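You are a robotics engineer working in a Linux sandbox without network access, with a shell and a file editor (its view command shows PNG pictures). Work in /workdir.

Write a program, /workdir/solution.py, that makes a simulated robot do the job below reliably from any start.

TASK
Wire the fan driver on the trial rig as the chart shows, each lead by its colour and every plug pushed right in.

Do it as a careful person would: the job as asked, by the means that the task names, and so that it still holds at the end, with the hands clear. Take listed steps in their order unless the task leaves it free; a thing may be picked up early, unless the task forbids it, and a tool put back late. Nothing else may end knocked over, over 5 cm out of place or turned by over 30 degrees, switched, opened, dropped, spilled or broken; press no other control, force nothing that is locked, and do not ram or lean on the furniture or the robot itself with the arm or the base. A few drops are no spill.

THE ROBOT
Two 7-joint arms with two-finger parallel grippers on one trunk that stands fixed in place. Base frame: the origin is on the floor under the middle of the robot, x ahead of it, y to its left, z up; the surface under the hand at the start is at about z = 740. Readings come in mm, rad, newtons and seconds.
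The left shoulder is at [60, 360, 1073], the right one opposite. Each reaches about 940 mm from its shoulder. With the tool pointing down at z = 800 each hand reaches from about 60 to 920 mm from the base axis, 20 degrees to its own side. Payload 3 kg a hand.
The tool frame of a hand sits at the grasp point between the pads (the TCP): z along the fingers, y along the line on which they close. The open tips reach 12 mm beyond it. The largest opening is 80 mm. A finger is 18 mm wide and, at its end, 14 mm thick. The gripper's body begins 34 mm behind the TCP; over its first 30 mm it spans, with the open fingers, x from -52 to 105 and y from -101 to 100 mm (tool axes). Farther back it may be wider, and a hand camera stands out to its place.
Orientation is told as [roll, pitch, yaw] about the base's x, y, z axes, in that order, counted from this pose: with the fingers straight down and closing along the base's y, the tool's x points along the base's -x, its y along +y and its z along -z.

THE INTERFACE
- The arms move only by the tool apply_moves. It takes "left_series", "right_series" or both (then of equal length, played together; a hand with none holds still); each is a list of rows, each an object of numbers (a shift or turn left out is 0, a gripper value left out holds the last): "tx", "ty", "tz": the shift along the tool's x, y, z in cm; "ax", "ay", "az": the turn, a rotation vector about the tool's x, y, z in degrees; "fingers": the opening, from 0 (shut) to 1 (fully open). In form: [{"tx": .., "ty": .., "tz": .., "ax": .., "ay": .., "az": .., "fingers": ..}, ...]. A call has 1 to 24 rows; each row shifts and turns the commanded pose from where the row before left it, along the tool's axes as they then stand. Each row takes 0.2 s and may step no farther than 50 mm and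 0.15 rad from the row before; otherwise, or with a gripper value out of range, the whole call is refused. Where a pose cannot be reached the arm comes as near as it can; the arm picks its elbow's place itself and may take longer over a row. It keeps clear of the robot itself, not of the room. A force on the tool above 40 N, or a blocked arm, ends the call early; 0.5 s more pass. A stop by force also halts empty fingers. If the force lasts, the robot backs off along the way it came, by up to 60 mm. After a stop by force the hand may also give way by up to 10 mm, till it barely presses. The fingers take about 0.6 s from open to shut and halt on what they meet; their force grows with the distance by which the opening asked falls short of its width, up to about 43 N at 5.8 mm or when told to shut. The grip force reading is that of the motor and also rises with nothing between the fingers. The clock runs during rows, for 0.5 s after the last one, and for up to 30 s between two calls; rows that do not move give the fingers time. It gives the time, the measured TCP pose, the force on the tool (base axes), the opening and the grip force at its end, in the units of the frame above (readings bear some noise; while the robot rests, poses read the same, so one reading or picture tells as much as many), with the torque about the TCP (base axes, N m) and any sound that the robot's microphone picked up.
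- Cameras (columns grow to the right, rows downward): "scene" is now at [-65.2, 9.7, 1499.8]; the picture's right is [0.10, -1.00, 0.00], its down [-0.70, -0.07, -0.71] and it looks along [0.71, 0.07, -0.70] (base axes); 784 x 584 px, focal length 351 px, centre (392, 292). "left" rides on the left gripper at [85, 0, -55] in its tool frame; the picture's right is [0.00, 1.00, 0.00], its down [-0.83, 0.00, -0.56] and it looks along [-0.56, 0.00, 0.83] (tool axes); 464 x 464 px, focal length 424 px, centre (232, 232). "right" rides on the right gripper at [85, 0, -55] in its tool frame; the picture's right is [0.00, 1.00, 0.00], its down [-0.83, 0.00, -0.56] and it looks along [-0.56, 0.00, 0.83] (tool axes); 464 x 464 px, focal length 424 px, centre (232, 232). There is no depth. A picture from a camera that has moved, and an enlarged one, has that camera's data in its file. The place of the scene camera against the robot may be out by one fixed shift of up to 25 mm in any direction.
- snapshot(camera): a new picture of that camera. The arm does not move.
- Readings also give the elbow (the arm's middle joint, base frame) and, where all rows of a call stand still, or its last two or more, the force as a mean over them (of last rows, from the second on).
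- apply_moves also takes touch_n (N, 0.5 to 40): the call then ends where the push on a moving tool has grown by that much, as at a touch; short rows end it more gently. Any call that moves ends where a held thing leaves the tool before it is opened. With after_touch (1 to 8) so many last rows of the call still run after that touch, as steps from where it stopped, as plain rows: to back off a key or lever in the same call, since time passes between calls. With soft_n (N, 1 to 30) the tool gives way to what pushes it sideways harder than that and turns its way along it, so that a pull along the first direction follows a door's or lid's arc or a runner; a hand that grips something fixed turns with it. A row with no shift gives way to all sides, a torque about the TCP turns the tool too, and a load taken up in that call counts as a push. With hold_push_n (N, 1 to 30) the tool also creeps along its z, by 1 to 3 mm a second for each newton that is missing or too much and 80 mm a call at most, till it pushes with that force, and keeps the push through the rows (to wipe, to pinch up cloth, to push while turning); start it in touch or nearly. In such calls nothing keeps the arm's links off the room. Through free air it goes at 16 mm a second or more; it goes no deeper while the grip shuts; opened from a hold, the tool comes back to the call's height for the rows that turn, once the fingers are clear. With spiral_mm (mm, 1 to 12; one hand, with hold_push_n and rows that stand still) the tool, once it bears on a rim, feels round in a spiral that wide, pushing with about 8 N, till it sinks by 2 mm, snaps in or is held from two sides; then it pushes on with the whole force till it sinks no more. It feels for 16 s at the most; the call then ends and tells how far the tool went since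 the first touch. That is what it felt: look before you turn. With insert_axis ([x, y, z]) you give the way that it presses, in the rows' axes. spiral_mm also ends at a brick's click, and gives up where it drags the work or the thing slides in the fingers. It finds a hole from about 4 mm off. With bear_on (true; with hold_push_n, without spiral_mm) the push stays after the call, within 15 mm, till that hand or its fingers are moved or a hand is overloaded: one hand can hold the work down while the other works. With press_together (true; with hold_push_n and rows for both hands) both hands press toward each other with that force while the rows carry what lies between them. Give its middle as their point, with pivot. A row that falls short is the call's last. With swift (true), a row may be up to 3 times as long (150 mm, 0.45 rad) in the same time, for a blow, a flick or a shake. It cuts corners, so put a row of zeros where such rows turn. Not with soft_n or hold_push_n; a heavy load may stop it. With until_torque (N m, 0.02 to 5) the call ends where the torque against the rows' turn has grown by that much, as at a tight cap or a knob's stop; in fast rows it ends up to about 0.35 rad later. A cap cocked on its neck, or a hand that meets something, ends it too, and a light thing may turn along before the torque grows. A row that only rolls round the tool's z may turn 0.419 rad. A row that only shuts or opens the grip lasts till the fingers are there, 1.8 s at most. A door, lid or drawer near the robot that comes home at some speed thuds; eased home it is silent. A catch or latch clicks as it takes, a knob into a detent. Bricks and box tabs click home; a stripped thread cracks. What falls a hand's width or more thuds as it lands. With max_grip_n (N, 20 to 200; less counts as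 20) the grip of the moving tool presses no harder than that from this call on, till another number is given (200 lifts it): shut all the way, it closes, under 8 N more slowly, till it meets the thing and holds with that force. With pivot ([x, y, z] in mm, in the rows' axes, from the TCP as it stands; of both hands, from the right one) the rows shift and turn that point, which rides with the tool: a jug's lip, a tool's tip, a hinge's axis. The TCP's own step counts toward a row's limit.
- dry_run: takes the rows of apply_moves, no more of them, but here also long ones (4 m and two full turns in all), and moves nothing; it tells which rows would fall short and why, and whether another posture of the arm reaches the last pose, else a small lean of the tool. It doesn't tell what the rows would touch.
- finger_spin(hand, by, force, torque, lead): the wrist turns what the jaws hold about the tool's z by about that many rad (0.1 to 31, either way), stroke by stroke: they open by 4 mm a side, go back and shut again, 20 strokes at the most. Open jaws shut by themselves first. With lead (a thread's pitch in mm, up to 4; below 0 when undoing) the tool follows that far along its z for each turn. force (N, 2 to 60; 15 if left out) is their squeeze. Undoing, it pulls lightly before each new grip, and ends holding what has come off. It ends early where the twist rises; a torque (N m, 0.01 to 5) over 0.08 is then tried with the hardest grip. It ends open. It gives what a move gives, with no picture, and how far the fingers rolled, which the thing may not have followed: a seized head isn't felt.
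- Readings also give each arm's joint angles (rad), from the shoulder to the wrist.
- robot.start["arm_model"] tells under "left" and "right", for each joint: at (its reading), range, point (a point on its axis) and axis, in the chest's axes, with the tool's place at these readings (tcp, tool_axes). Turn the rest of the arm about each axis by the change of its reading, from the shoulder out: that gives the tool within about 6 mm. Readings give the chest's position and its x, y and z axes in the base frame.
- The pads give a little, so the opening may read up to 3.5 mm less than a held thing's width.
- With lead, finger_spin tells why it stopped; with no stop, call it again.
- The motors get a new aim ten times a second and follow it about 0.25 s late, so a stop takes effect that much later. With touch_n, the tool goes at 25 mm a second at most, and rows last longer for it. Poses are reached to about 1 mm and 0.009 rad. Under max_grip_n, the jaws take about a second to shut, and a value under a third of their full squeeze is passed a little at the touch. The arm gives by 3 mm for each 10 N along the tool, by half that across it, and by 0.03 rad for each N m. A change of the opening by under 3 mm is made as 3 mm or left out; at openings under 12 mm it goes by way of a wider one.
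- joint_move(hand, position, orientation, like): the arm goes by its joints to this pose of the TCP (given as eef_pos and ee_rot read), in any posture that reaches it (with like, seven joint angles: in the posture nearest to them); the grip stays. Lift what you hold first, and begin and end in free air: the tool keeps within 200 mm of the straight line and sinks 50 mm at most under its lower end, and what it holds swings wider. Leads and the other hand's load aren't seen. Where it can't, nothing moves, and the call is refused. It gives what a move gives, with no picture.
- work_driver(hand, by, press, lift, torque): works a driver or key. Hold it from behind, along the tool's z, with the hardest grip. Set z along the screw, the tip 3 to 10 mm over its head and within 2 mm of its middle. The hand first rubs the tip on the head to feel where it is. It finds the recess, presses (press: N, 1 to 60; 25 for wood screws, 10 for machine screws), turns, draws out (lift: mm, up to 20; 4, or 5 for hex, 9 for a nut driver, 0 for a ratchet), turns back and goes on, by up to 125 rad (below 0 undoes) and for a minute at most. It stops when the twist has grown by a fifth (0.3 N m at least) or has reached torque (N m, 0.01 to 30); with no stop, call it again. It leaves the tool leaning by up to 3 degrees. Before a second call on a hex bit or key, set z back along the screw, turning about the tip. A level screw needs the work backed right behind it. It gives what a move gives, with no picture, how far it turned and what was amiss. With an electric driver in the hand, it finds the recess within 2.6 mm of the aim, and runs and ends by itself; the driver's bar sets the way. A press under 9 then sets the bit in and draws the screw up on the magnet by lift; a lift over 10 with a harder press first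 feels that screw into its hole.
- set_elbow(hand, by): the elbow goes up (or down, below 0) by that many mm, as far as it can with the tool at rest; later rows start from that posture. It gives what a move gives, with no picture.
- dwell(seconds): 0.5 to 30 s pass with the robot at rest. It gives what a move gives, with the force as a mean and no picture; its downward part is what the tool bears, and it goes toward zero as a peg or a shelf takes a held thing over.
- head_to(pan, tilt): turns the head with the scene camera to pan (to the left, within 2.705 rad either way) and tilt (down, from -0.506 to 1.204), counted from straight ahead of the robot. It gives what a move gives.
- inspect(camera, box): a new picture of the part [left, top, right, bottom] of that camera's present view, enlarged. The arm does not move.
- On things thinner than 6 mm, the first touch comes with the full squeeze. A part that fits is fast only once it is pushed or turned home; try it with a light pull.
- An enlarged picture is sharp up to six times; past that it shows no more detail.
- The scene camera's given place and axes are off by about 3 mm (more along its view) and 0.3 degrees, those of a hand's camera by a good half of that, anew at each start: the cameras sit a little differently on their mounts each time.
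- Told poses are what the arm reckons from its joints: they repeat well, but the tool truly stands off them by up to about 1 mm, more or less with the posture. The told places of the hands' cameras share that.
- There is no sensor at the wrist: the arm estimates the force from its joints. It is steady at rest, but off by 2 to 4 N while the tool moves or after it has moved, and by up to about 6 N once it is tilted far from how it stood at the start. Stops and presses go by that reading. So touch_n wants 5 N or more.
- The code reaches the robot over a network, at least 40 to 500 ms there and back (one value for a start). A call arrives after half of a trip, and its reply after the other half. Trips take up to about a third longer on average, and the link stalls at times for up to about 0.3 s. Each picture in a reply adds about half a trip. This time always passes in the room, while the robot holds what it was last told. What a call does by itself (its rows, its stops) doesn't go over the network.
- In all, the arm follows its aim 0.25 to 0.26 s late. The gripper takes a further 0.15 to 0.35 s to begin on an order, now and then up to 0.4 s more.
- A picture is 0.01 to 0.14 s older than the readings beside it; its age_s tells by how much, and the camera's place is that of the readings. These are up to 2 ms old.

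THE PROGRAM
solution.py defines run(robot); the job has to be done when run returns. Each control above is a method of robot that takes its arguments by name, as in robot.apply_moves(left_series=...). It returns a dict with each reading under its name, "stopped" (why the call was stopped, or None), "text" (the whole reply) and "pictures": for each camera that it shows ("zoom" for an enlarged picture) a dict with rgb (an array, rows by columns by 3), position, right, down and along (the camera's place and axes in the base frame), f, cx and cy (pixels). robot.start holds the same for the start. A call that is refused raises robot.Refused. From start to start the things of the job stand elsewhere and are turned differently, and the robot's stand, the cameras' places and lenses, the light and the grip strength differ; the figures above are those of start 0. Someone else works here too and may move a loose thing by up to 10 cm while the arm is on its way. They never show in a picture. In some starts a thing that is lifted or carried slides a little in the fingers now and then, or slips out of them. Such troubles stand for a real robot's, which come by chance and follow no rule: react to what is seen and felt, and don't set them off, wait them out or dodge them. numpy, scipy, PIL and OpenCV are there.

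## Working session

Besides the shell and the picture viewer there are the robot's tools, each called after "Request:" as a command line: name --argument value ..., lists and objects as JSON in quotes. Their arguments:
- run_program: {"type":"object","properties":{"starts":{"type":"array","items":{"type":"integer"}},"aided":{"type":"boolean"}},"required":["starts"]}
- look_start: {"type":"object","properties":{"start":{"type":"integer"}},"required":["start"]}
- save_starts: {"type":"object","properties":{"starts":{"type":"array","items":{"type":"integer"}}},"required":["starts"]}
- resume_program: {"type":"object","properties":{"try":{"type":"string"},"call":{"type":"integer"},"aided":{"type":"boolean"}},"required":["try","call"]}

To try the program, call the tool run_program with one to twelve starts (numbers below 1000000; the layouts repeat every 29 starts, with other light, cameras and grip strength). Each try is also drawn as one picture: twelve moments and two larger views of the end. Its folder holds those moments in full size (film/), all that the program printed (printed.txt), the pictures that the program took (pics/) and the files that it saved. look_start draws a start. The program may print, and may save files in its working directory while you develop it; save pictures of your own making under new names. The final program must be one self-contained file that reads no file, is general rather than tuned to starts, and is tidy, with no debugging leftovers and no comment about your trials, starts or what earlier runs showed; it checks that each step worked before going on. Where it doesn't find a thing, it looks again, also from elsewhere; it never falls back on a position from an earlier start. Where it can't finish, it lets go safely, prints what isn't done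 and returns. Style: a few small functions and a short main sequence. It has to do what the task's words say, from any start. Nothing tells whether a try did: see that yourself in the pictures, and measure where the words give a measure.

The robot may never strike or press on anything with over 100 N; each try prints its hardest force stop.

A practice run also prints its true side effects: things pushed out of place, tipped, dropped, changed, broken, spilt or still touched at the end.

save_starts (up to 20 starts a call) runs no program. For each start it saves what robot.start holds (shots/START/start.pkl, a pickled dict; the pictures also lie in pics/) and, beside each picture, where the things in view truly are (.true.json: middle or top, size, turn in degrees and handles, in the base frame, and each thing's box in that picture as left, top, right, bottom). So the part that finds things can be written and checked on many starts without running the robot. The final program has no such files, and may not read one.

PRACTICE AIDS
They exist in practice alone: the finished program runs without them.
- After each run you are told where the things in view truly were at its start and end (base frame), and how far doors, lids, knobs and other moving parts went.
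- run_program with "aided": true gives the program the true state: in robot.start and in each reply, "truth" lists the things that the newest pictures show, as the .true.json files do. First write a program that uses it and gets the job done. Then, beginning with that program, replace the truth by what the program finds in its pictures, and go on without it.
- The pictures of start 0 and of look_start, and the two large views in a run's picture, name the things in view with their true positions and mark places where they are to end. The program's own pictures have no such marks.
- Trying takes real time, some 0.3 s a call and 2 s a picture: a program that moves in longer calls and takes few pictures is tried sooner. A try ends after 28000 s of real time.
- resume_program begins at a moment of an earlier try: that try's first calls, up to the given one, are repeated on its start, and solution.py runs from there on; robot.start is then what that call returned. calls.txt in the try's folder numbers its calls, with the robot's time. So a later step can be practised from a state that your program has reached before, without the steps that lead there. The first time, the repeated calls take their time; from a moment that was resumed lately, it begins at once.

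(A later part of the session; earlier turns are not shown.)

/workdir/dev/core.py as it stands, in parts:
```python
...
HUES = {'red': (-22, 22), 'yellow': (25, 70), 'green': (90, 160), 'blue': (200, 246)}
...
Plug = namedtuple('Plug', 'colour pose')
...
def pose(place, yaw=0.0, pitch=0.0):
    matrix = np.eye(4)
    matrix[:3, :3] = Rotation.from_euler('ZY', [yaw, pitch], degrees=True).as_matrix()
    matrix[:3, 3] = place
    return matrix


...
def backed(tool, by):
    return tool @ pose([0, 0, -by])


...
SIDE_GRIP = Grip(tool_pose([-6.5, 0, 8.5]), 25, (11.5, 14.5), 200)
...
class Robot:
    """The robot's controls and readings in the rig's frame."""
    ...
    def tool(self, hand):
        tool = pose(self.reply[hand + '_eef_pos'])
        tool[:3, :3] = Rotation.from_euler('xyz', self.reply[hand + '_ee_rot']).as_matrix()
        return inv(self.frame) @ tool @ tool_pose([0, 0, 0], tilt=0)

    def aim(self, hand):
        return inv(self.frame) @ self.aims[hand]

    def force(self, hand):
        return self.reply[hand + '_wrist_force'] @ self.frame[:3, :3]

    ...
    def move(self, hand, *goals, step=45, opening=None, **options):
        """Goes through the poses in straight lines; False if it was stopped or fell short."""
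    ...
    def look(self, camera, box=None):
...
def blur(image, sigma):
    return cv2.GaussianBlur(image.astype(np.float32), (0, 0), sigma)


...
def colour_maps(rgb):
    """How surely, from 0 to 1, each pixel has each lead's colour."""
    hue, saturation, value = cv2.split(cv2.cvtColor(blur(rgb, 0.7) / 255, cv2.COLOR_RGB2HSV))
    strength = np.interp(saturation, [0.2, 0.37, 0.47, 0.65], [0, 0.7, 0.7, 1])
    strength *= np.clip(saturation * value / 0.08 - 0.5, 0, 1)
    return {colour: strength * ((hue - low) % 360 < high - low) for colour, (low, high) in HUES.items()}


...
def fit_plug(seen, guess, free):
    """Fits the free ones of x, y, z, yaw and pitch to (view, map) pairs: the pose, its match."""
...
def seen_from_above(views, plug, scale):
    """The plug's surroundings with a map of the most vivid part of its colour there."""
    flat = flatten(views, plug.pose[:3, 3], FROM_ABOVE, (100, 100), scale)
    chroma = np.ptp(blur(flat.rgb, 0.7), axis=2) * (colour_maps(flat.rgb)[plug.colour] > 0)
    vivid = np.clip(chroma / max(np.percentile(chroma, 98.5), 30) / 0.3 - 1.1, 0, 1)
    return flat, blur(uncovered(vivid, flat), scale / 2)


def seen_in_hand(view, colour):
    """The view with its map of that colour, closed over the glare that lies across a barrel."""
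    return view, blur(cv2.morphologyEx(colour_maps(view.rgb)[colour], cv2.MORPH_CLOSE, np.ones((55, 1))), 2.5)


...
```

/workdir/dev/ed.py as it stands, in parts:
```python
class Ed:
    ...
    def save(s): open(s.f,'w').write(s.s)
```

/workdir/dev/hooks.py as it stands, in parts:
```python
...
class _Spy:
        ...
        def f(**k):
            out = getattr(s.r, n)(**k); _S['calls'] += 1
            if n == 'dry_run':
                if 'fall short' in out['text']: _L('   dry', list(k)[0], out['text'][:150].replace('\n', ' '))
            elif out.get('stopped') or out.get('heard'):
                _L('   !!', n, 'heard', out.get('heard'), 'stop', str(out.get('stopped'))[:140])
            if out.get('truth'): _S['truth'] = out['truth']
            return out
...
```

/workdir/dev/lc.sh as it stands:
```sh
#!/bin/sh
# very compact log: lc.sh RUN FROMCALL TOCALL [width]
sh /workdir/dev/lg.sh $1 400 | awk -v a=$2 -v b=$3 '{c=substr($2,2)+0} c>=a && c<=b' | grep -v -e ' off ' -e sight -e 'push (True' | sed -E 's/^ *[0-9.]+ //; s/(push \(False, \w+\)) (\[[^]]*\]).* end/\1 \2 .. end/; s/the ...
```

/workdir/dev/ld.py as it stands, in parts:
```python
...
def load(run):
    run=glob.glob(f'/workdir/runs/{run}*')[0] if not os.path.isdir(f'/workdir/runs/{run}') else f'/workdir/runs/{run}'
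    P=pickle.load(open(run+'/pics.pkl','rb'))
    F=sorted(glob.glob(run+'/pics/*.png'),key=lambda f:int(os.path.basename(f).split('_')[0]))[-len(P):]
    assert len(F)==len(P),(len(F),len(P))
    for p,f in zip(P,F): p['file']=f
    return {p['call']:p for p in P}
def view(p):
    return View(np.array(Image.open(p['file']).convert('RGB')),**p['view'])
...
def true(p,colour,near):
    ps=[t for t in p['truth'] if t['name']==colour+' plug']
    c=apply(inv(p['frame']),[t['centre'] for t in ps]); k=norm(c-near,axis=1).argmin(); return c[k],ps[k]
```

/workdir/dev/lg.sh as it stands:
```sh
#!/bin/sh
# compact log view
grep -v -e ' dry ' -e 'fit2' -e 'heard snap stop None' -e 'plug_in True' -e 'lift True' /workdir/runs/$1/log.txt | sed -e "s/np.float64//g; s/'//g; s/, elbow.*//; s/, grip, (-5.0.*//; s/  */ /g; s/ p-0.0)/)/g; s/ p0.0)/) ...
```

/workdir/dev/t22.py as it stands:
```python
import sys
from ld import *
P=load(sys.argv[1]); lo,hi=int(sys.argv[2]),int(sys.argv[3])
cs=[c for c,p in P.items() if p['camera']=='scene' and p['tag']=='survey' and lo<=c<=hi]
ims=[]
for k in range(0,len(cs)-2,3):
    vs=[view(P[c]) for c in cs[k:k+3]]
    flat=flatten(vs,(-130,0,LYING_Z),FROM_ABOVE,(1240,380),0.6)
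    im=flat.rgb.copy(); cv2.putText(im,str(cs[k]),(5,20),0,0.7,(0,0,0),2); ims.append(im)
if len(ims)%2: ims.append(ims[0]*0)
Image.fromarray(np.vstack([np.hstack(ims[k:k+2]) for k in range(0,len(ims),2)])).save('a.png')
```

```bash
cd /workdir; sh dev/lc.sh 019_start17 0 900 140 | sed -E 's/ true \[.*//; s/, grip, \(.* (y[-0-9]+ p[-0-9]+).*/ \1/' | grep -v -e touch -e 'lift' | awk '/SURVEY/ && n++%3 {next} {print}' | cut -c1-130
```

```text
c21 RIG True (709.2 52.0 -0.0 y-0) shift [ 4. -6. -10.2]
c22 CHART (red, green, yellow, red, blue, green, blue, yellow)
c25 SURVEY r(-40 -227 y-85) r(-70 284 y90) y(-229 404 y101) y(-113 -187 y-77) g(-100 -124 y-87) g(-35 372 y81) b(-43 76 y84) b(-87
c26 JOB (left, blue, (-43.5 76.0 y84) None y-90 p-20
c36 laid (-229.4 36.3 749.0 y85 p0.3) gap 26.1
c44 JOB (right, green, (-99.6 -123.6 y-87) None y90 p-20
c54 laid (-185.3 -43.2 748.4 y-85 p0.4) gap 26.1
c61 JOB (right, red, (-40.1 -227.7 y-86) None y90 p-20
c71 laid (-184.9 -207.2 748.3 y-85 p0.1) gap 26.1
c78 SURVEY r(-184 -206 y-83) r(-69 278 y95) y(-227 404 y101) y(-112 -188 y-77) g(-187 -42 y-80) g(-37 369 y106) b(-228 39 y89) b(-
c79 JOB (right, blue, (-83.4 -339.8 y-91) None y90 p-20
c89 laid (-231.0 -339.1 748.4 y-85 p0.4) gap 26.1
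c96 JOB (left, red, (-68.8 278.4 y95) None y-90 p-20
c106 laid (-123.8 278.1 748.9 y85 p0.4) gap 26.1
c113 JOB (left, green, (-37.4 369.7 y106) None y-90 p-20
c123 laid (-153.8 369.6 748.8 y85 p0.2) gap 26.1
c130 SURVEY r(-188 -219 y-94) r(-122 280 y85) y(-227 404 y101) y(-112 -187 y-77) g(-188 -44 y-74) g(-151 372 y97) b(-233 57 y113) 
c131 JOB (right, blue, (-226.8 -344.9 y-115) 6
c144 held (0.4 0.8 -2.1 y-0 p1.5) score 0.89
c165 JOB (left, blue, (-242.0 68.4 y110) 4
c178 held (-0.4 1.7 0.6 y-0) score 1.00
c200 JOB (right, green, (-187.6 -45.0 y-71) 5
c213 held (0.4 0.7 -2.0 y0 p2.0) score 0.91
c233 SURVEY r(-123 280 y90) r(-187 -222 y-99) y(-227 404 y101) y(-112 -185 y-76) g(-149 315 y85) 
c234 JOB (right, red, (-187.1 -221.9 y-99) 3
c247 held (0.5 0.6 -2.4 y-0 p1.4) score 1.04
c269 JOB (left, yellow, (-227.4 404.1 y101) 2
c282 held (-0.3 1.9 0.2 y0 p-1.1) score 1.03
c304 JOB (right, yellow, (-106.5 -203.5 y-77) 7
c307 close (-105.8 -201.5 y-74) COVERED
c316 SURVEY r(-134 298 y97) y(-107 -203 y-75) g(-152 330 y82) 
c317 JOB (right, yellow, (-106.8 -203.3 y-75) None y90 p-20
c327 laid (-231.5 -102.7 748.5 y-85 p0.3) gap 26.1
c335 JOB (right, yellow, (-229.4 -113.3 y-121) 7
c348 held (0.3 0.9 0.4 y-0 p19.4) score 1.03
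c348 plug_in False
c351 laid (-227.5 -93.8 748.1 y-85 p-0.1) gap 13.3
c360 JOB (right, yellow, (-238.7 -93.6 y174) None y-90 p-20
c366 take False gap 0.0 z 762.0
c372 SURVEY r(-132 298 y97) y(-248 -88 y165) g(-152 330 y83) 
c373 JOB (right, yellow, (-247.6 -88.2 y165) 7
c386 held (-0.2 1.3 -0.7 y0 p-12.0) score 1.04
c386 plug_in False
c389 laid (-230.7 -88.4 750.0 y-85) gap 13.0
c399 JOB (right, yellow, (-210.3 -82.8 y-114) None y98 p-20
c409 laid (-217.2 -62.0 y-85 p0.2) gap 26.1
c417 JOB (left, red, (-131.9 298.0 y97) None y-98 p-28
c437 laid (-230.7 117.0 748.2 y85 p0.3) gap 26.1
c444 SURVEY r(-273 153 y141) y(-207 -63 y-75) g(-152 331 y81) 
c445 JOB (left, red, (-273.3 153.2 y141) 0
c470 plug_in False
c473 laid (-245.6 173.0 748.1 y85 p0.2) gap 12.8
c481 JOB (left, green, (-150.9 342.3 y70) 1
c494 held (0.0 1.6 -4.0 y0 p22.0) score 0.90
c494 plug_in False
c497 laid (-155.9 323.7 y85) gap 13.0
c507 JOB (left, green, (-157.2 330.1 y68) 1
c520 held (-0.0 1.8 -3.7 y0 p22.2) score 0.87
c520 plug_in False
c523 laid (-171.0 310.7 747.7 y85 p-0.1) gap 13.0
c530 SURVEY r(-252 183 y147) y(-210 -63 y-57) g(-172 318 y64) 
c531 JOB (left, red, (-252.4 182.7 y147) 0
c556 held (-0.3 1.9 0.4 y-0 p-0.7) score 1.02
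c578 JOB (left, green, (-171.8 319.3 y61) None y-90 p-28
c588 laid (-186.9 299.6 747.8 y85 p-0.3) gap 26.1
c595 JOB (left, green, (-182.3 302.1 y58) 1
c608 held (-0.0 1.6 -3.4 y-0 p22.1) score 0.87
c608 plug_in False
c611 laid (-201.5 283.4 747.3 y85) gap 13.0
c618 SURVEY y(-211 -63 y-54) g(-203 291 y61) 
c621 JOB (left, green, (-202.5 290.7 y61) None y-82 p-20
c627 take False gap 0.0 z 762.7
c634 JOB (left, green, (-187.7 302.3 y57) 1
c647 held (-0.4 2.0 -4.9 y0 p22.2) score 0.88
c647 plug_in False
c650 laid (-199.1 283.5 748.1 y85 p0.1) gap 13.0
c661 JOB (left, green, (-200.2 289.1 y60) None y-82 p-28
c667 take False gap 0.0 z 760.5
c673 SURVEY y(-211 -64 y-54) g(-187 299 y55) 
c674 JOB (right, yellow, (-210.6 -63.6 y-54) 7
c687 held (-0.2 1.1 -0.4 y0 p19.6) score 1.02
c687 plug_in False
c690 laid (-217.4 -24.4 746.4 y-85 p-0.1) gap 13.3
c701 JOB (left, yellow, (-210.9 -25.6 y-109) None y98 p-28
c707 take False gap 0.0 z 760.5
c714 JOB (left, green, (-187.2 298.8 y55) None y-90 p-20
c724 laid (-201.4 279.3 747.9 y85 p0.2) gap 26.1
c730 SURVEY y(-189 -29 y-55) g(-197 282 y56) 
c731 JOB (left, green, (-197.2 282.1 y56) 1
c744 held (0.0 1.7 1.2 y-0 p2.0) score 0.84
c764 JOB (left, yellow, (-189.5 -28.5 y-55) None y90 p-20
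c770 take False gap 0.0 z 763.9
c777 JOB (right, yellow, (-177.8 -29.6 y-39) 7
c790 held (-0.2 0.8 -0.3 y-0 p11.4) score 1.01
c811 SURVEY 
c811 JOB None
```

```bash
cd /workdir/dev; python3 t22.py 019_start17 0 560
```

```text
(no output)
```

View /workdir/dev/a.png

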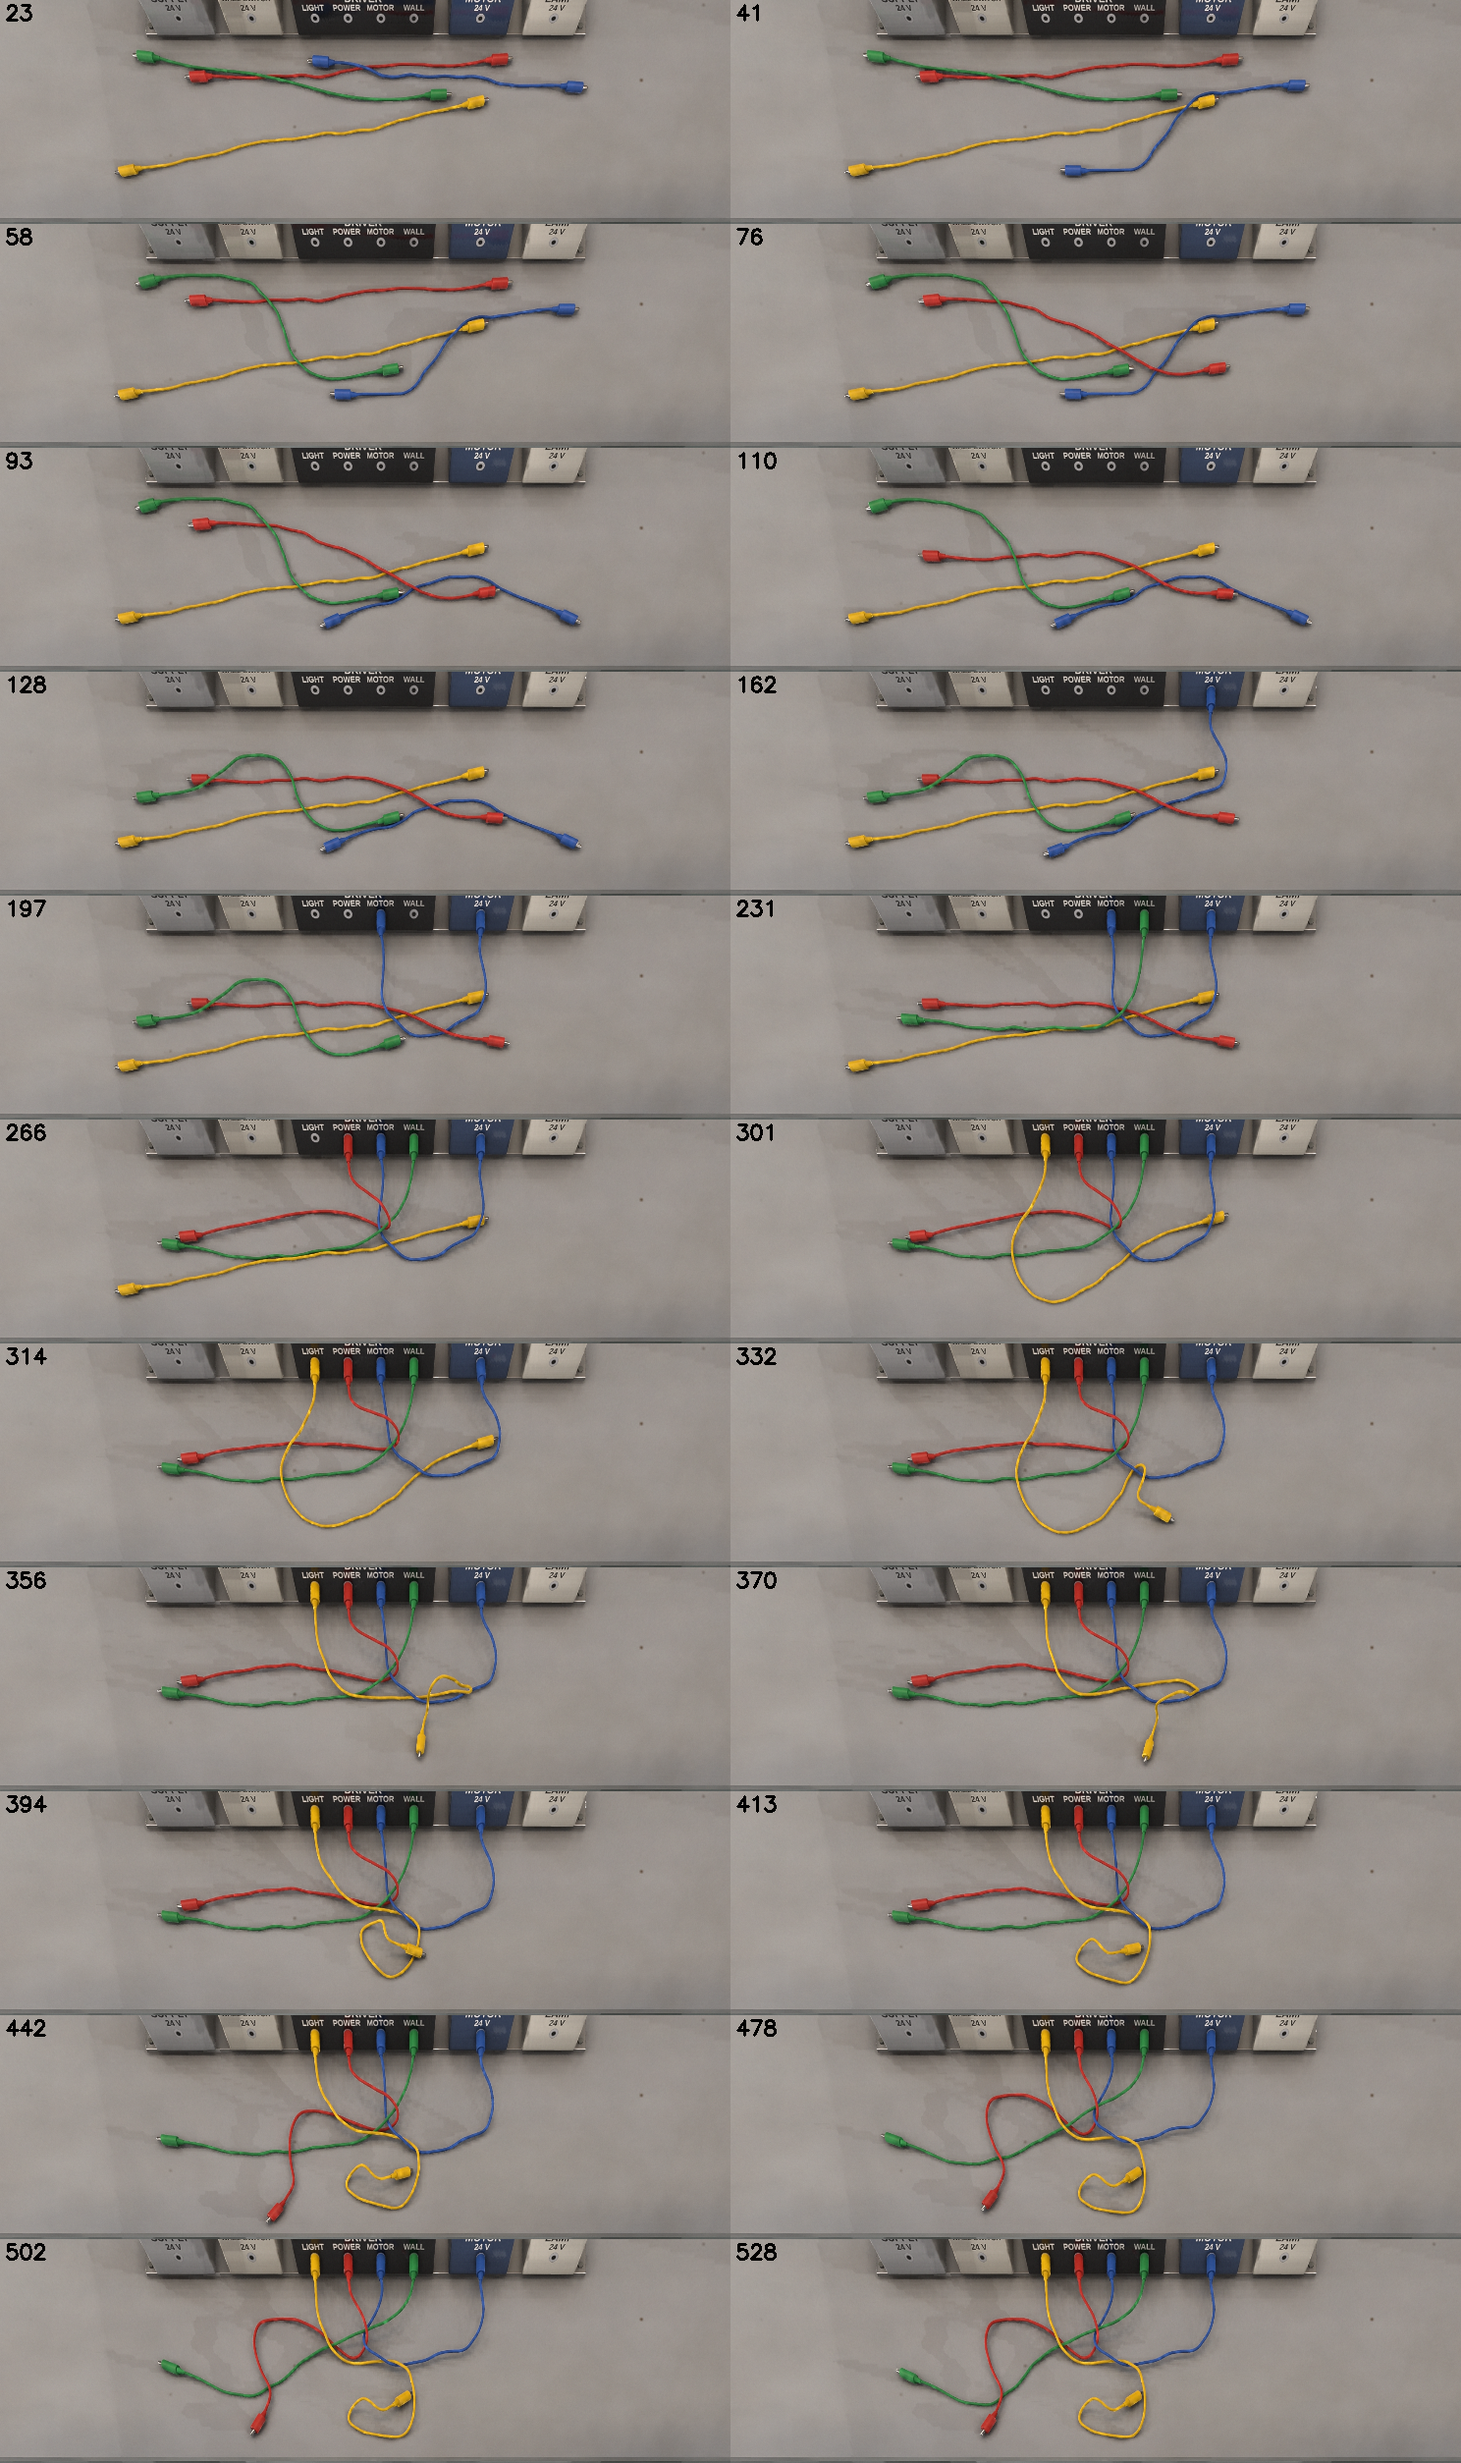

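```bash
cd /workdir; cat > dev/x2.py <<'E'


def run(robot):
    np.set_printoptions(precision=0, suppress=True)
    r = Robot(robot); hand = 'right'
    print(r.tool(hand)[:3, 3], r.force(hand))
    for k in range(9):
        ok = r.move(hand, backed(r.aim(hand), 30), touch_n=15)
        print(ok, r.tool(hand)[:3, 3], r.force(hand), r.reply.get('heard'))
        if k in (0, 3, 8): r.look(hand); r.look('scene', [250, 130, 600, 400])
        if not ok: break
E
cat dev/core.py dev/x2.py > solution.py
```

```text
(no output)
```

Request:
resume_program --try "019_start22" --call 392

```text
start 22: the program ran to its end; ended at 509 s after 5 calls; force stops 0; side effects: none; picture: runs/020_start22/film.png
truly, at the start (base frame, mm): red lead middle [652.0, 213.0, 744.0]; red plug middle [658.0, 469.0, 747.0], turned 178.0 degrees; red plug middle [660.0, -43.0, 747.0], turned 1.0 degrees; blue lead middle [627.0, -71.0, 743.0]; blue plug middle [675.0, 139.0, 747.0], turned -9.0 degrees; blue plug middle [566.0, -278.0, 747.0], turned 163.0 degrees; green lead middle [581.0, 40.0, 743.0]; green plug middle [536.0, 286.0, 747.0], turned -170.0 degrees; green plug middle [649.0, -199.0, 747.0], turned 25.0 degrees; yellow lead middle [566.0, 123.0, 743.0]; yellow plug middle [570.0, 424.0, 747.0], turned 0.0 degrees; yellow plug middle [559.0, -178.0, 747.0], turned 179.0 degrees
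truly, at the end (base frame, mm): red lead middle [609.0, 236.0, 758.0]; red plug middle [696.0, 405.0, 774.0], turned 89.0 degrees; red plug middle [679.0, 11.0, 752.0], turned -8.0 degrees; blue lead middle [588.0, -24.0, 760.0]; blue plug middle [696.0, 72.0, 774.0], turned 96.0 degrees; blue plug middle [696.0, -90.0, 774.0], turned 90.0 degrees; green lead middle [611.0, 106.0, 768.0]; green plug middle [696.0, 285.0, 774.0], turned -89.0 degrees; green plug middle [696.0, 19.0, 774.0], turned 91.0 degrees; yellow lead middle [577.0, 1.0, 752.0]; yellow plug middle [696.0, 181.0, 774.0], turned -69.0 degrees; yellow plug middle [696.0, -210.0, 774.0], turned -91.0 degrees; wiring chart middle [983.0, 49.0, 873.0], turned -84.0 degrees
[605. -28. 838.] [ 2.  4. -6.]
True [601. -18. 865.] [ 2.  2. -9.] None
False [599. -15. 878.] [-0. -0. -1.] None
```

```bash
cd /workdir/runs/020_start22; ls pics film; python3 -c "
from PIL import Image; import glob
fs=sorted(glob.glob('pics/*.png'))[-2:]+[sorted(glob.glob('film/*.png'))[-1]]
ims=[Image.open(f).convert('RGB') for f in fs]
ims[2]=ims[2].crop((220,80,460,260))
ims=[i.resize((int(i.width*450/i.height),450)) for i in ims]
W=Image.new('RGB',(sum(i.width for i in ims),450)); x=0
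for i in ims: W.paste(i,(x,0)); x+=i.width
W.save('/workdir/dev/a.png')"
```

```text
film:
00_0s.png
01_24s.png
02_49s.png
03_75s.png
04_98s.png
05_128s.png
06_171s.png
07_215s.png
08_266s.png
09_333s.png
10_415s.png
11_509s.png

pics:
440_right.json
440_right.png
441_zoom.json
441_zoom.png
```

View /workdir/dev/a.png

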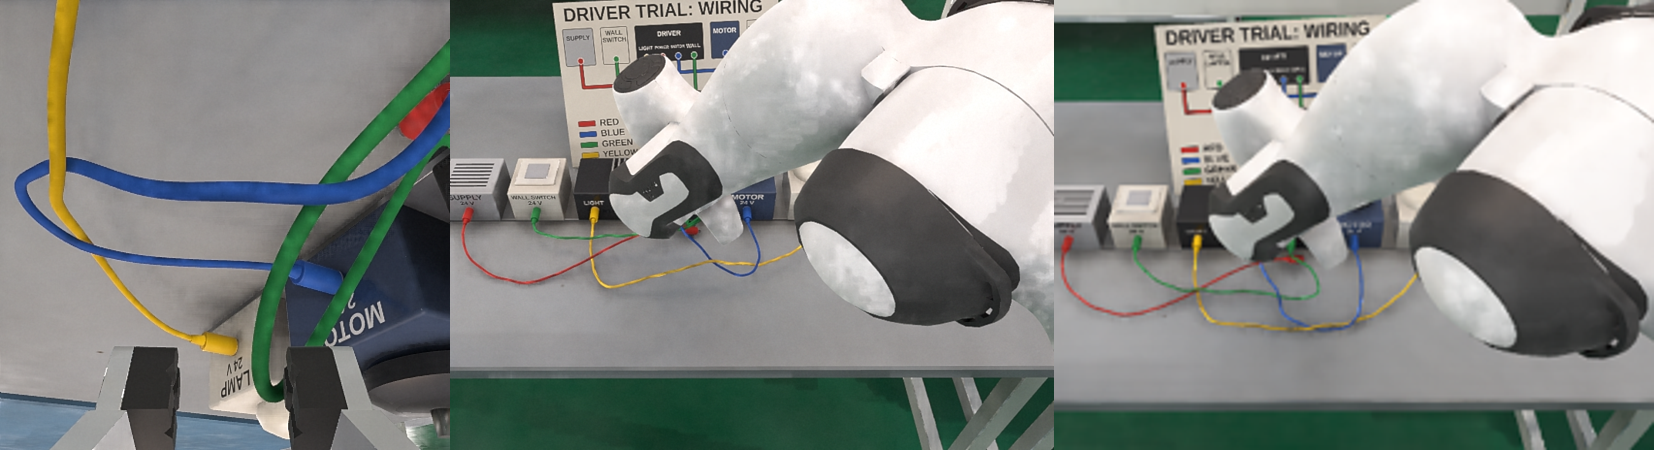

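```bash
cd /workdir/dev; cat > t31.py <<'E'
import sys,re
from ld import *
def rest(p): return 13*np.sin(np.radians(abs(p)))+7*np.cos(np.radians(p))-7
R=[]
for run in sorted(glob.glob('../runs/019_*')):
    run=os.path.basename(run)
    if run.endswith('21'): continue
    P=load(run)
    for l in open(f'../runs/{run}/log.txt'):
        m=re.search(r"c(\d+) +JOB \('(\w+)', '(\w+)', '\((\S+) (\S+) (\S+) y(\S+) .*'socket', (\w+)",l)
        if not m or float(m[6])>760: continue
        c=int(m[1]); k=[k for k,p in P.items() if p['camera']!='scene' and k>c]
        if not k: continue
        k=k[0]
        plug=Plug(m[3],pose([float(m[4]),float(m[5]),float(m[6])],float(m[7])))
        seen=[seen_from_above([view(P[k])],plug,3)]
        tc,t=true(P[k],plug.colour,plug.pose[:3,3])
        fits=[fit_plug(seen,plug.pose@pose([0,0,rest(p)],0,p),(0,1,3)) for p in (-10,0,10,21)]
        R.append((run[9:],k,m[8]!='None',abs(90-t['tilt']),tc[2],[f[1] for f in fits],[f[0][:3,3]-tc for f in fits]))
pickle.dump(R,open('pitch.pkl','wb'))
for side in (True,False):
    r=[x for x in R if x[2]==side]
    flat=np.array([x[5] for x in r if x[3]<3]); d=flat-flat[:,1:2]
    print('side',side,len(flat),'flat plugs: gain of -10,10,21 pct', [np.round(np.percentile(d[:,j],[50,90,97,100]),2).tolist() for j in (0,2,3)])
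    for x in r:
        if x[3]>=6: print('  ',x[0],x[1],x[3],x[4],np.round(x[5],2).tolist())
E
python3 t31.py
```

```text
side True 92 flat plugs: gain of -10,10,21 pct [[-0.11, -0.08, -0.06, -0.05], [-0.0, 0.02, 0.04, 0.05], [-0.08, -0.05, -0.01, -0.01]]
   13 345 11 749.0 [0.8999999761581421, 0.9800000190734863, 1.0499999523162842, 1.0099999904632568]
   13 381 8 749.0 [0.8899999856948853, 1.0099999904632568, 1.0700000524520874, 1.0]
   14 269 14 750.0 [0.6299999952316284, 0.6600000262260437, 0.7099999785423279, 0.7699999809265137]
   14 338 6 748.0 [0.8999999761581421, 1.0, 1.059999942779541, 0.9800000190734863]
   17 338 20 751.0000000000001 [0.7599999904632568, 0.8100000023841858, 0.8600000143051147, 0.9900000095367432]
   17 677 15 750.0000000000001 [0.7799999713897705, 0.8500000238418579, 0.9300000071525574, 1.0199999809265137]
   17 780 11 749.0000000000001 [0.7900000214576721, 0.8899999856948853, 0.9700000286102295, 1.0099999904632568]
   22 387 8 749.0 [0.8100000023841858, 0.8999999761581421, 0.9399999976158142, 0.8600000143051147]
   23 351 10 749.0 [0.8299999833106995, 0.9399999976158142, 1.0, 1.0]
side False 62 flat plugs: gain of -10,10,21 pct [[-0.01, 0.01, 0.03, 0.04], [-0.02, 0.0, 0.04, 0.04], [-0.05, -0.01, 0.05, 0.05]]
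   13 322 10 749.0 [1.0199999809265137, 1.0499999523162842, 1.0700000524520874, 1.059999942779541]
   17 402 24 752.0000000000001 [0.9800000190734863, 0.949999988079071, 0.9800000190734863, 0.9900000095367432]
   17 704 25 752.0000000000001 [1.0199999809265137, 1.0, 1.0299999713897705, 1.0700000524520874]
   17 767 16 750.0000000000001 [1.0299999713897705, 1.0099999904632568, 1.0499999523162842, 1.0499999523162842]
   22 296 8 749.0 [0.949999988079071, 0.9399999976158142, 0.9700000286102295, 0.9599999785423279]
   22 374 7 749.0 [1.0299999713897705, 1.0399999618530273, 1.0299999713897705, 1.0]
   22 576 27 752.0 [1.0199999809265137, 1.0, 1.0299999713897705, 1.059999942779541]
   22 635 17 750.0 [1.0499999523162842, 1.0199999809265137, 1.0800000429153442, 1.0700000524520874]
   22 709 10 749.0 [1.0499999523162842, 1.0299999713897705, 1.0800000429153442, 1.059999942779541]
   22 735 16 750.0 [1.0399999618530273, 1.0, 1.0399999618530273, 1.0800000429153442]
   23 333 6 748.0 [1.0499999523162842, 1.0399999618530273, 1.0399999618530273, 0.9700000286102295]
```

```bash
cd /workdir/dev; grep -h held ../runs/019_start17/log.txt | grep -e 'p2[0-9]\.' -e 'p19' -e 'p-12' -e c744 | cut -c8-140; grep -h held ../runs/019_start1[34]/log.txt | grep -e 'p-\?[1-9][0-9]\.' -e 'score 0.[0-7]'| cut -c8-140; cat > t32.py <<'E'
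import sys
from ld import *
ims=[]
for a in sys.argv[1:]:
    run,cs=a.split(':'); P=load(run)
    for c in map(int,cs.split(',')):
        c=max(k for k in P if k<=c); p=P[c]; v=view(p); col=p['tag'].split()[-1]
        im=cv2.resize(v.rgb,(300,300)); cv2.putText(im,f'{run[4:]} {c}',(5,20),0,0.6,(255,0,255),2)
        m=cv2.resize((seen_in_hand(v,col)[1]*255).astype(np.uint8),(300,300)) if col in HUES else im[...,0]*0
        ims.append(np.vstack([im,np.dstack([m]*3)]))
Image.fromarray(np.hstack(ims)).save('a.png')
E
python3 t32.py 019_start17:494,608,744,470 019_start14:302
```

```text
c348    held (0.3 0.9 0.4 y-0 p19.4) score 1.03 true [ -46.7 -339.1  832. ] t69 vs [ -50.1 -337.8  829.8]
c386    held (-0.2 1.3 -0.7 y0 p-12.0) score 1.04 true [ -52.7 -337.1  831. ] t102 vs [ -51.5 -335.7  827.3]
c494    held (0.0 1.6 -4.0 y0 p22.0) score 0.90 true [-51.4 156.9 829. ] t90 vs [-52.9 158.9 824.1]
c520    held (-0.0 1.8 -3.7 y0 p22.2) score 0.87 true [-49.4 156.9 829. ] t90 vs [-51.1 159.  824.7]
c608    held (-0.0 1.6 -3.4 y-0 p22.1) score 0.87 true [-50.4 155.9 829. ] t90 vs [-53.8 157.9 825.1]
c647    held (-0.4 2.0 -4.9 y0 p22.2) score 0.88 true [-49.4 157.9 829. ] t90 vs [-51.1 160.2 823.8]
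c687    held (-0.2 1.1 -0.4 y0 p19.6) score 1.02 true [ -51.7 -337.1  832. ] t75 vs [ -52.8 -335.9  827.9]
c744    held (0.0 1.7 1.2 y-0 p2.0) score 0.84 true [-51.4 155.9 829. ] t90 vs [-53.7 157.8 829.1]
c403    held (0.5 -0.8 1.7 y0 p19.3) score 1.05 true [-47.4  15.6 831. ] t79 vs [-49.6  14.2 830.1]
c288    held (-0.8 0.6 3.9 y0 p10.5) score 0.76 true [ -48.7 -176.2  830. ] t75 vs [ -52.9 -175.5  832.9]
c323    held (0.7 -0.2 2.9 y-0 p9.9) score 0.66 true [ -47.7 -175.2  829. ] t76 vs [ -50.7 -175.5  831.6]
```

View /workdir/dev/a.png

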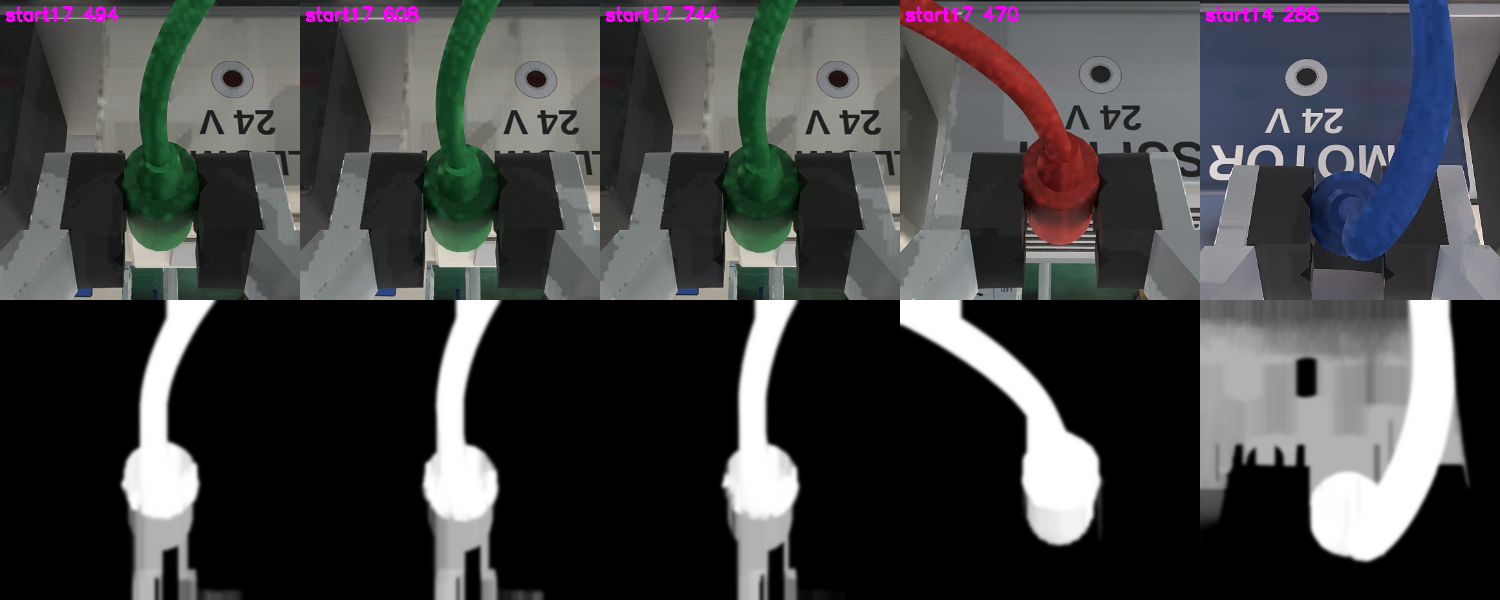

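```bash
cd /workdir/dev; cat > t33.py <<'E'
import sys,re
from ld import *
D=[]
for run in sorted(glob.glob('../runs/01[789]_*')):
    run=os.path.basename(run); P=load(run)
    for l in open(f'../runs/{run}/log.txt'):
        m=re.search(r"c(\d+) +held .*true \[(.*)\] t(\d+)",l)
        if not m: continue
        p=P[int(m[1])]; col=p['tag'].split()[-1]
        D.append(dict(run=run,c=int(m[1]),hand=p['camera'],col=col,v=view(p),tool=p['tool'][p['camera']],true=np.array([float(x) for x in m[2].split()]),tilt=90-int(m[3])))
pickle.dump(D,open('held.pkl','wb')); print(len(D))
E
python3 t33.py; cat > t34.py <<'E'
import sys
from ld import *
from multiprocessing import Pool
D=pickle.load(open('held.pkl','rb'))
def m0(v,c): return seen_in_hand(v,c)[1]
def m2(v,c): return blur(colour_maps(v.rgb)[c],2.5)
def m1(v,c):
    s=colour_maps(v.rgb)[c]; g=blur(v.rgb.min(2),1.5)
    return blur(np.where(g<110,cv2.morphologyEx(s,cv2.MORPH_CLOSE,np.ones((55,1))),s),2.5)
def m3(v,c):
    s=colour_maps(v.rgb)[c]; g=blur(v.rgb.min(2),1.5); pale=cv2.dilate(((g>120)&(s<0.1)).astype(np.uint8),np.ones((25,1)))
    return blur(np.where(pale==0,cv2.morphologyEx(s,cv2.MORPH_CLOSE,np.ones((55,1))),s),2.5)
M=dict(m0=m0,m1=m1,m2=m2,m3=m3)
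def one(d):
    out={}
    nom=d['tool']@inv(SIDE_GRIP.pose)
    for k,f in M.items():
        seen=[(d['v'],f(d['v'],d['col']))]
        fits=[fit_plug(seen,nom@pose([0,0,z],0,p),(1,2,4)) for z in (-2,1) for p in (-8,0,8)]
        out[k]=[(f[1],f[0][2,3]-d['true'][2],np.degrees(-np.arcsin(f[0][2,0]))) for f in fits]
    return out
if __name__=='__main__':
    with Pool(2) as p: R=p.map(one,D)
    pickle.dump(R,open('heldfits.pkl','wb'))
E
time python3 t34.py; cat > t35.py <<'E'
import pickle,numpy as np
from ld import *
D=pickle.load(open('held.pkl','rb')); R=pickle.load(open('heldfits.pkl','rb'))
for k in R[0]:
  for w in (0,0.005):
    best=np.array([max(r[k],key=lambda f:f[0]-w*abs(f[2])) for r in R]); t=np.array([d['tilt'] for d in D])
    ez=best[:,1].copy(); key=np.array([d['run']+d['hand'] for d in D])
    for q in set(key): ez[key==q]-=np.median(ez[key==q])
    ep=np.where(abs(t)>3,abs(best[:,2])-abs(t),abs(best[:,2]-t*np.sign(best[:,2]*t)))
    print(k,w,'|ez| 50/90/97',np.round(np.percentile(abs(ez),[50,90,97]),2),'|ep|',np.round(np.percentile(abs(ep),[50,90,97]),1),'score 3/50',np.round(np.percentile(best[:,0],[3,50]),2),[(D[i]['run'][2:3]+D[i]['run'][9:],D[i]['c'],int(t[i]),int(best[i,2])) for i in np.flatnonzero((abs(ez)>2)|(abs(ep)>5))][:9])
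E
python3 t35.py | sed "s/'//g"
```

```text
155
m0 0 |ez| 50/90/97 [0.2 1.1 2.5] |ep| [0.7 2.  6. ] score 3/50 [0.8 1. ] [(913, 403, 11, 18), (914, 288, 15, 10), (914, 323, 14, 9), (917, 178, 0, 0), (917, 282, 0, 0), (917, 494, 0, 22), (917, 520, 0, 22), (917, 556, 1, 0), (917, 608, 0, 22)]
m0 0.005 |ez| 50/90/97 [0.2 0.9 1.2] |ep| [0.7 1.8 3.5] score 3/50 [0.8 1. ] [(914, 288, 15, 10), (914, 323, 14, 2), (917, 348, 21, 11)]
m1 0 |ez| 50/90/97 [0.2 0.9 1.4] |ep| [0.8 1.8 3.9] score 3/50 [0.9 1. ] [(913, 403, 11, 18), (914, 288, 15, 10), (914, 323, 14, 9)]
m1 0.005 |ez| 50/90/97 [0.2 0.9 1.2] |ep| [0.7 1.8 3.6] score 3/50 [0.9 1. ] [(914, 288, 15, 10), (914, 323, 14, 2), (917, 348, 21, 11)]
m2 0 |ez| 50/90/97 [0.3 3.5 4.6] |ep| [ 1.1 17.8 22. ] score 3/50 [0.8 1. ] [(710, 246, 0, 13), (711, 145, -1, 18), (712, 145, 0, 14), (712, 180, 0, 13), (715, 284, 2, 13), (715, 319, 0, 14), (76, 109, 0, 14), (76, 143, 0, 12), (76, 284, 0, 18)]
m2 0.005 |ez| 50/90/97 [0.2 1.2 3.2] |ep| [ 0.9  2.8 13.4] score 3/50 [0.8 1. ] [(712, 145, 0, 14), (715, 284, 2, 13), (76, 109, 0, 14), (76, 143, 0, 12), (76, 284, 0, 15), (914, 323, 14, 3), (914, 455, 1, 13), (917, 348, 21, 11), (918, 193, 0, 18)]
m3 0 |ez| 50/90/97 [0.2 0.9 1.4] |ep| [0.8 1.8 3.8] score 3/50 [0.9 1. ] [(913, 403, 11, 18), (914, 288, 15, 10), (914, 323, 14, 9)]
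m3 0.005 |ez| 50/90/97 [0.2 0.8 1.2] |ep| [0.8 1.8 3.5] score 3/50 [0.9 1. ] [(914, 288, 15, 10), (914, 323, 14, 2), (917, 348, 21, 11)]
real	0m51.106s
user	1m37.403s
sys	0m0.303s
```

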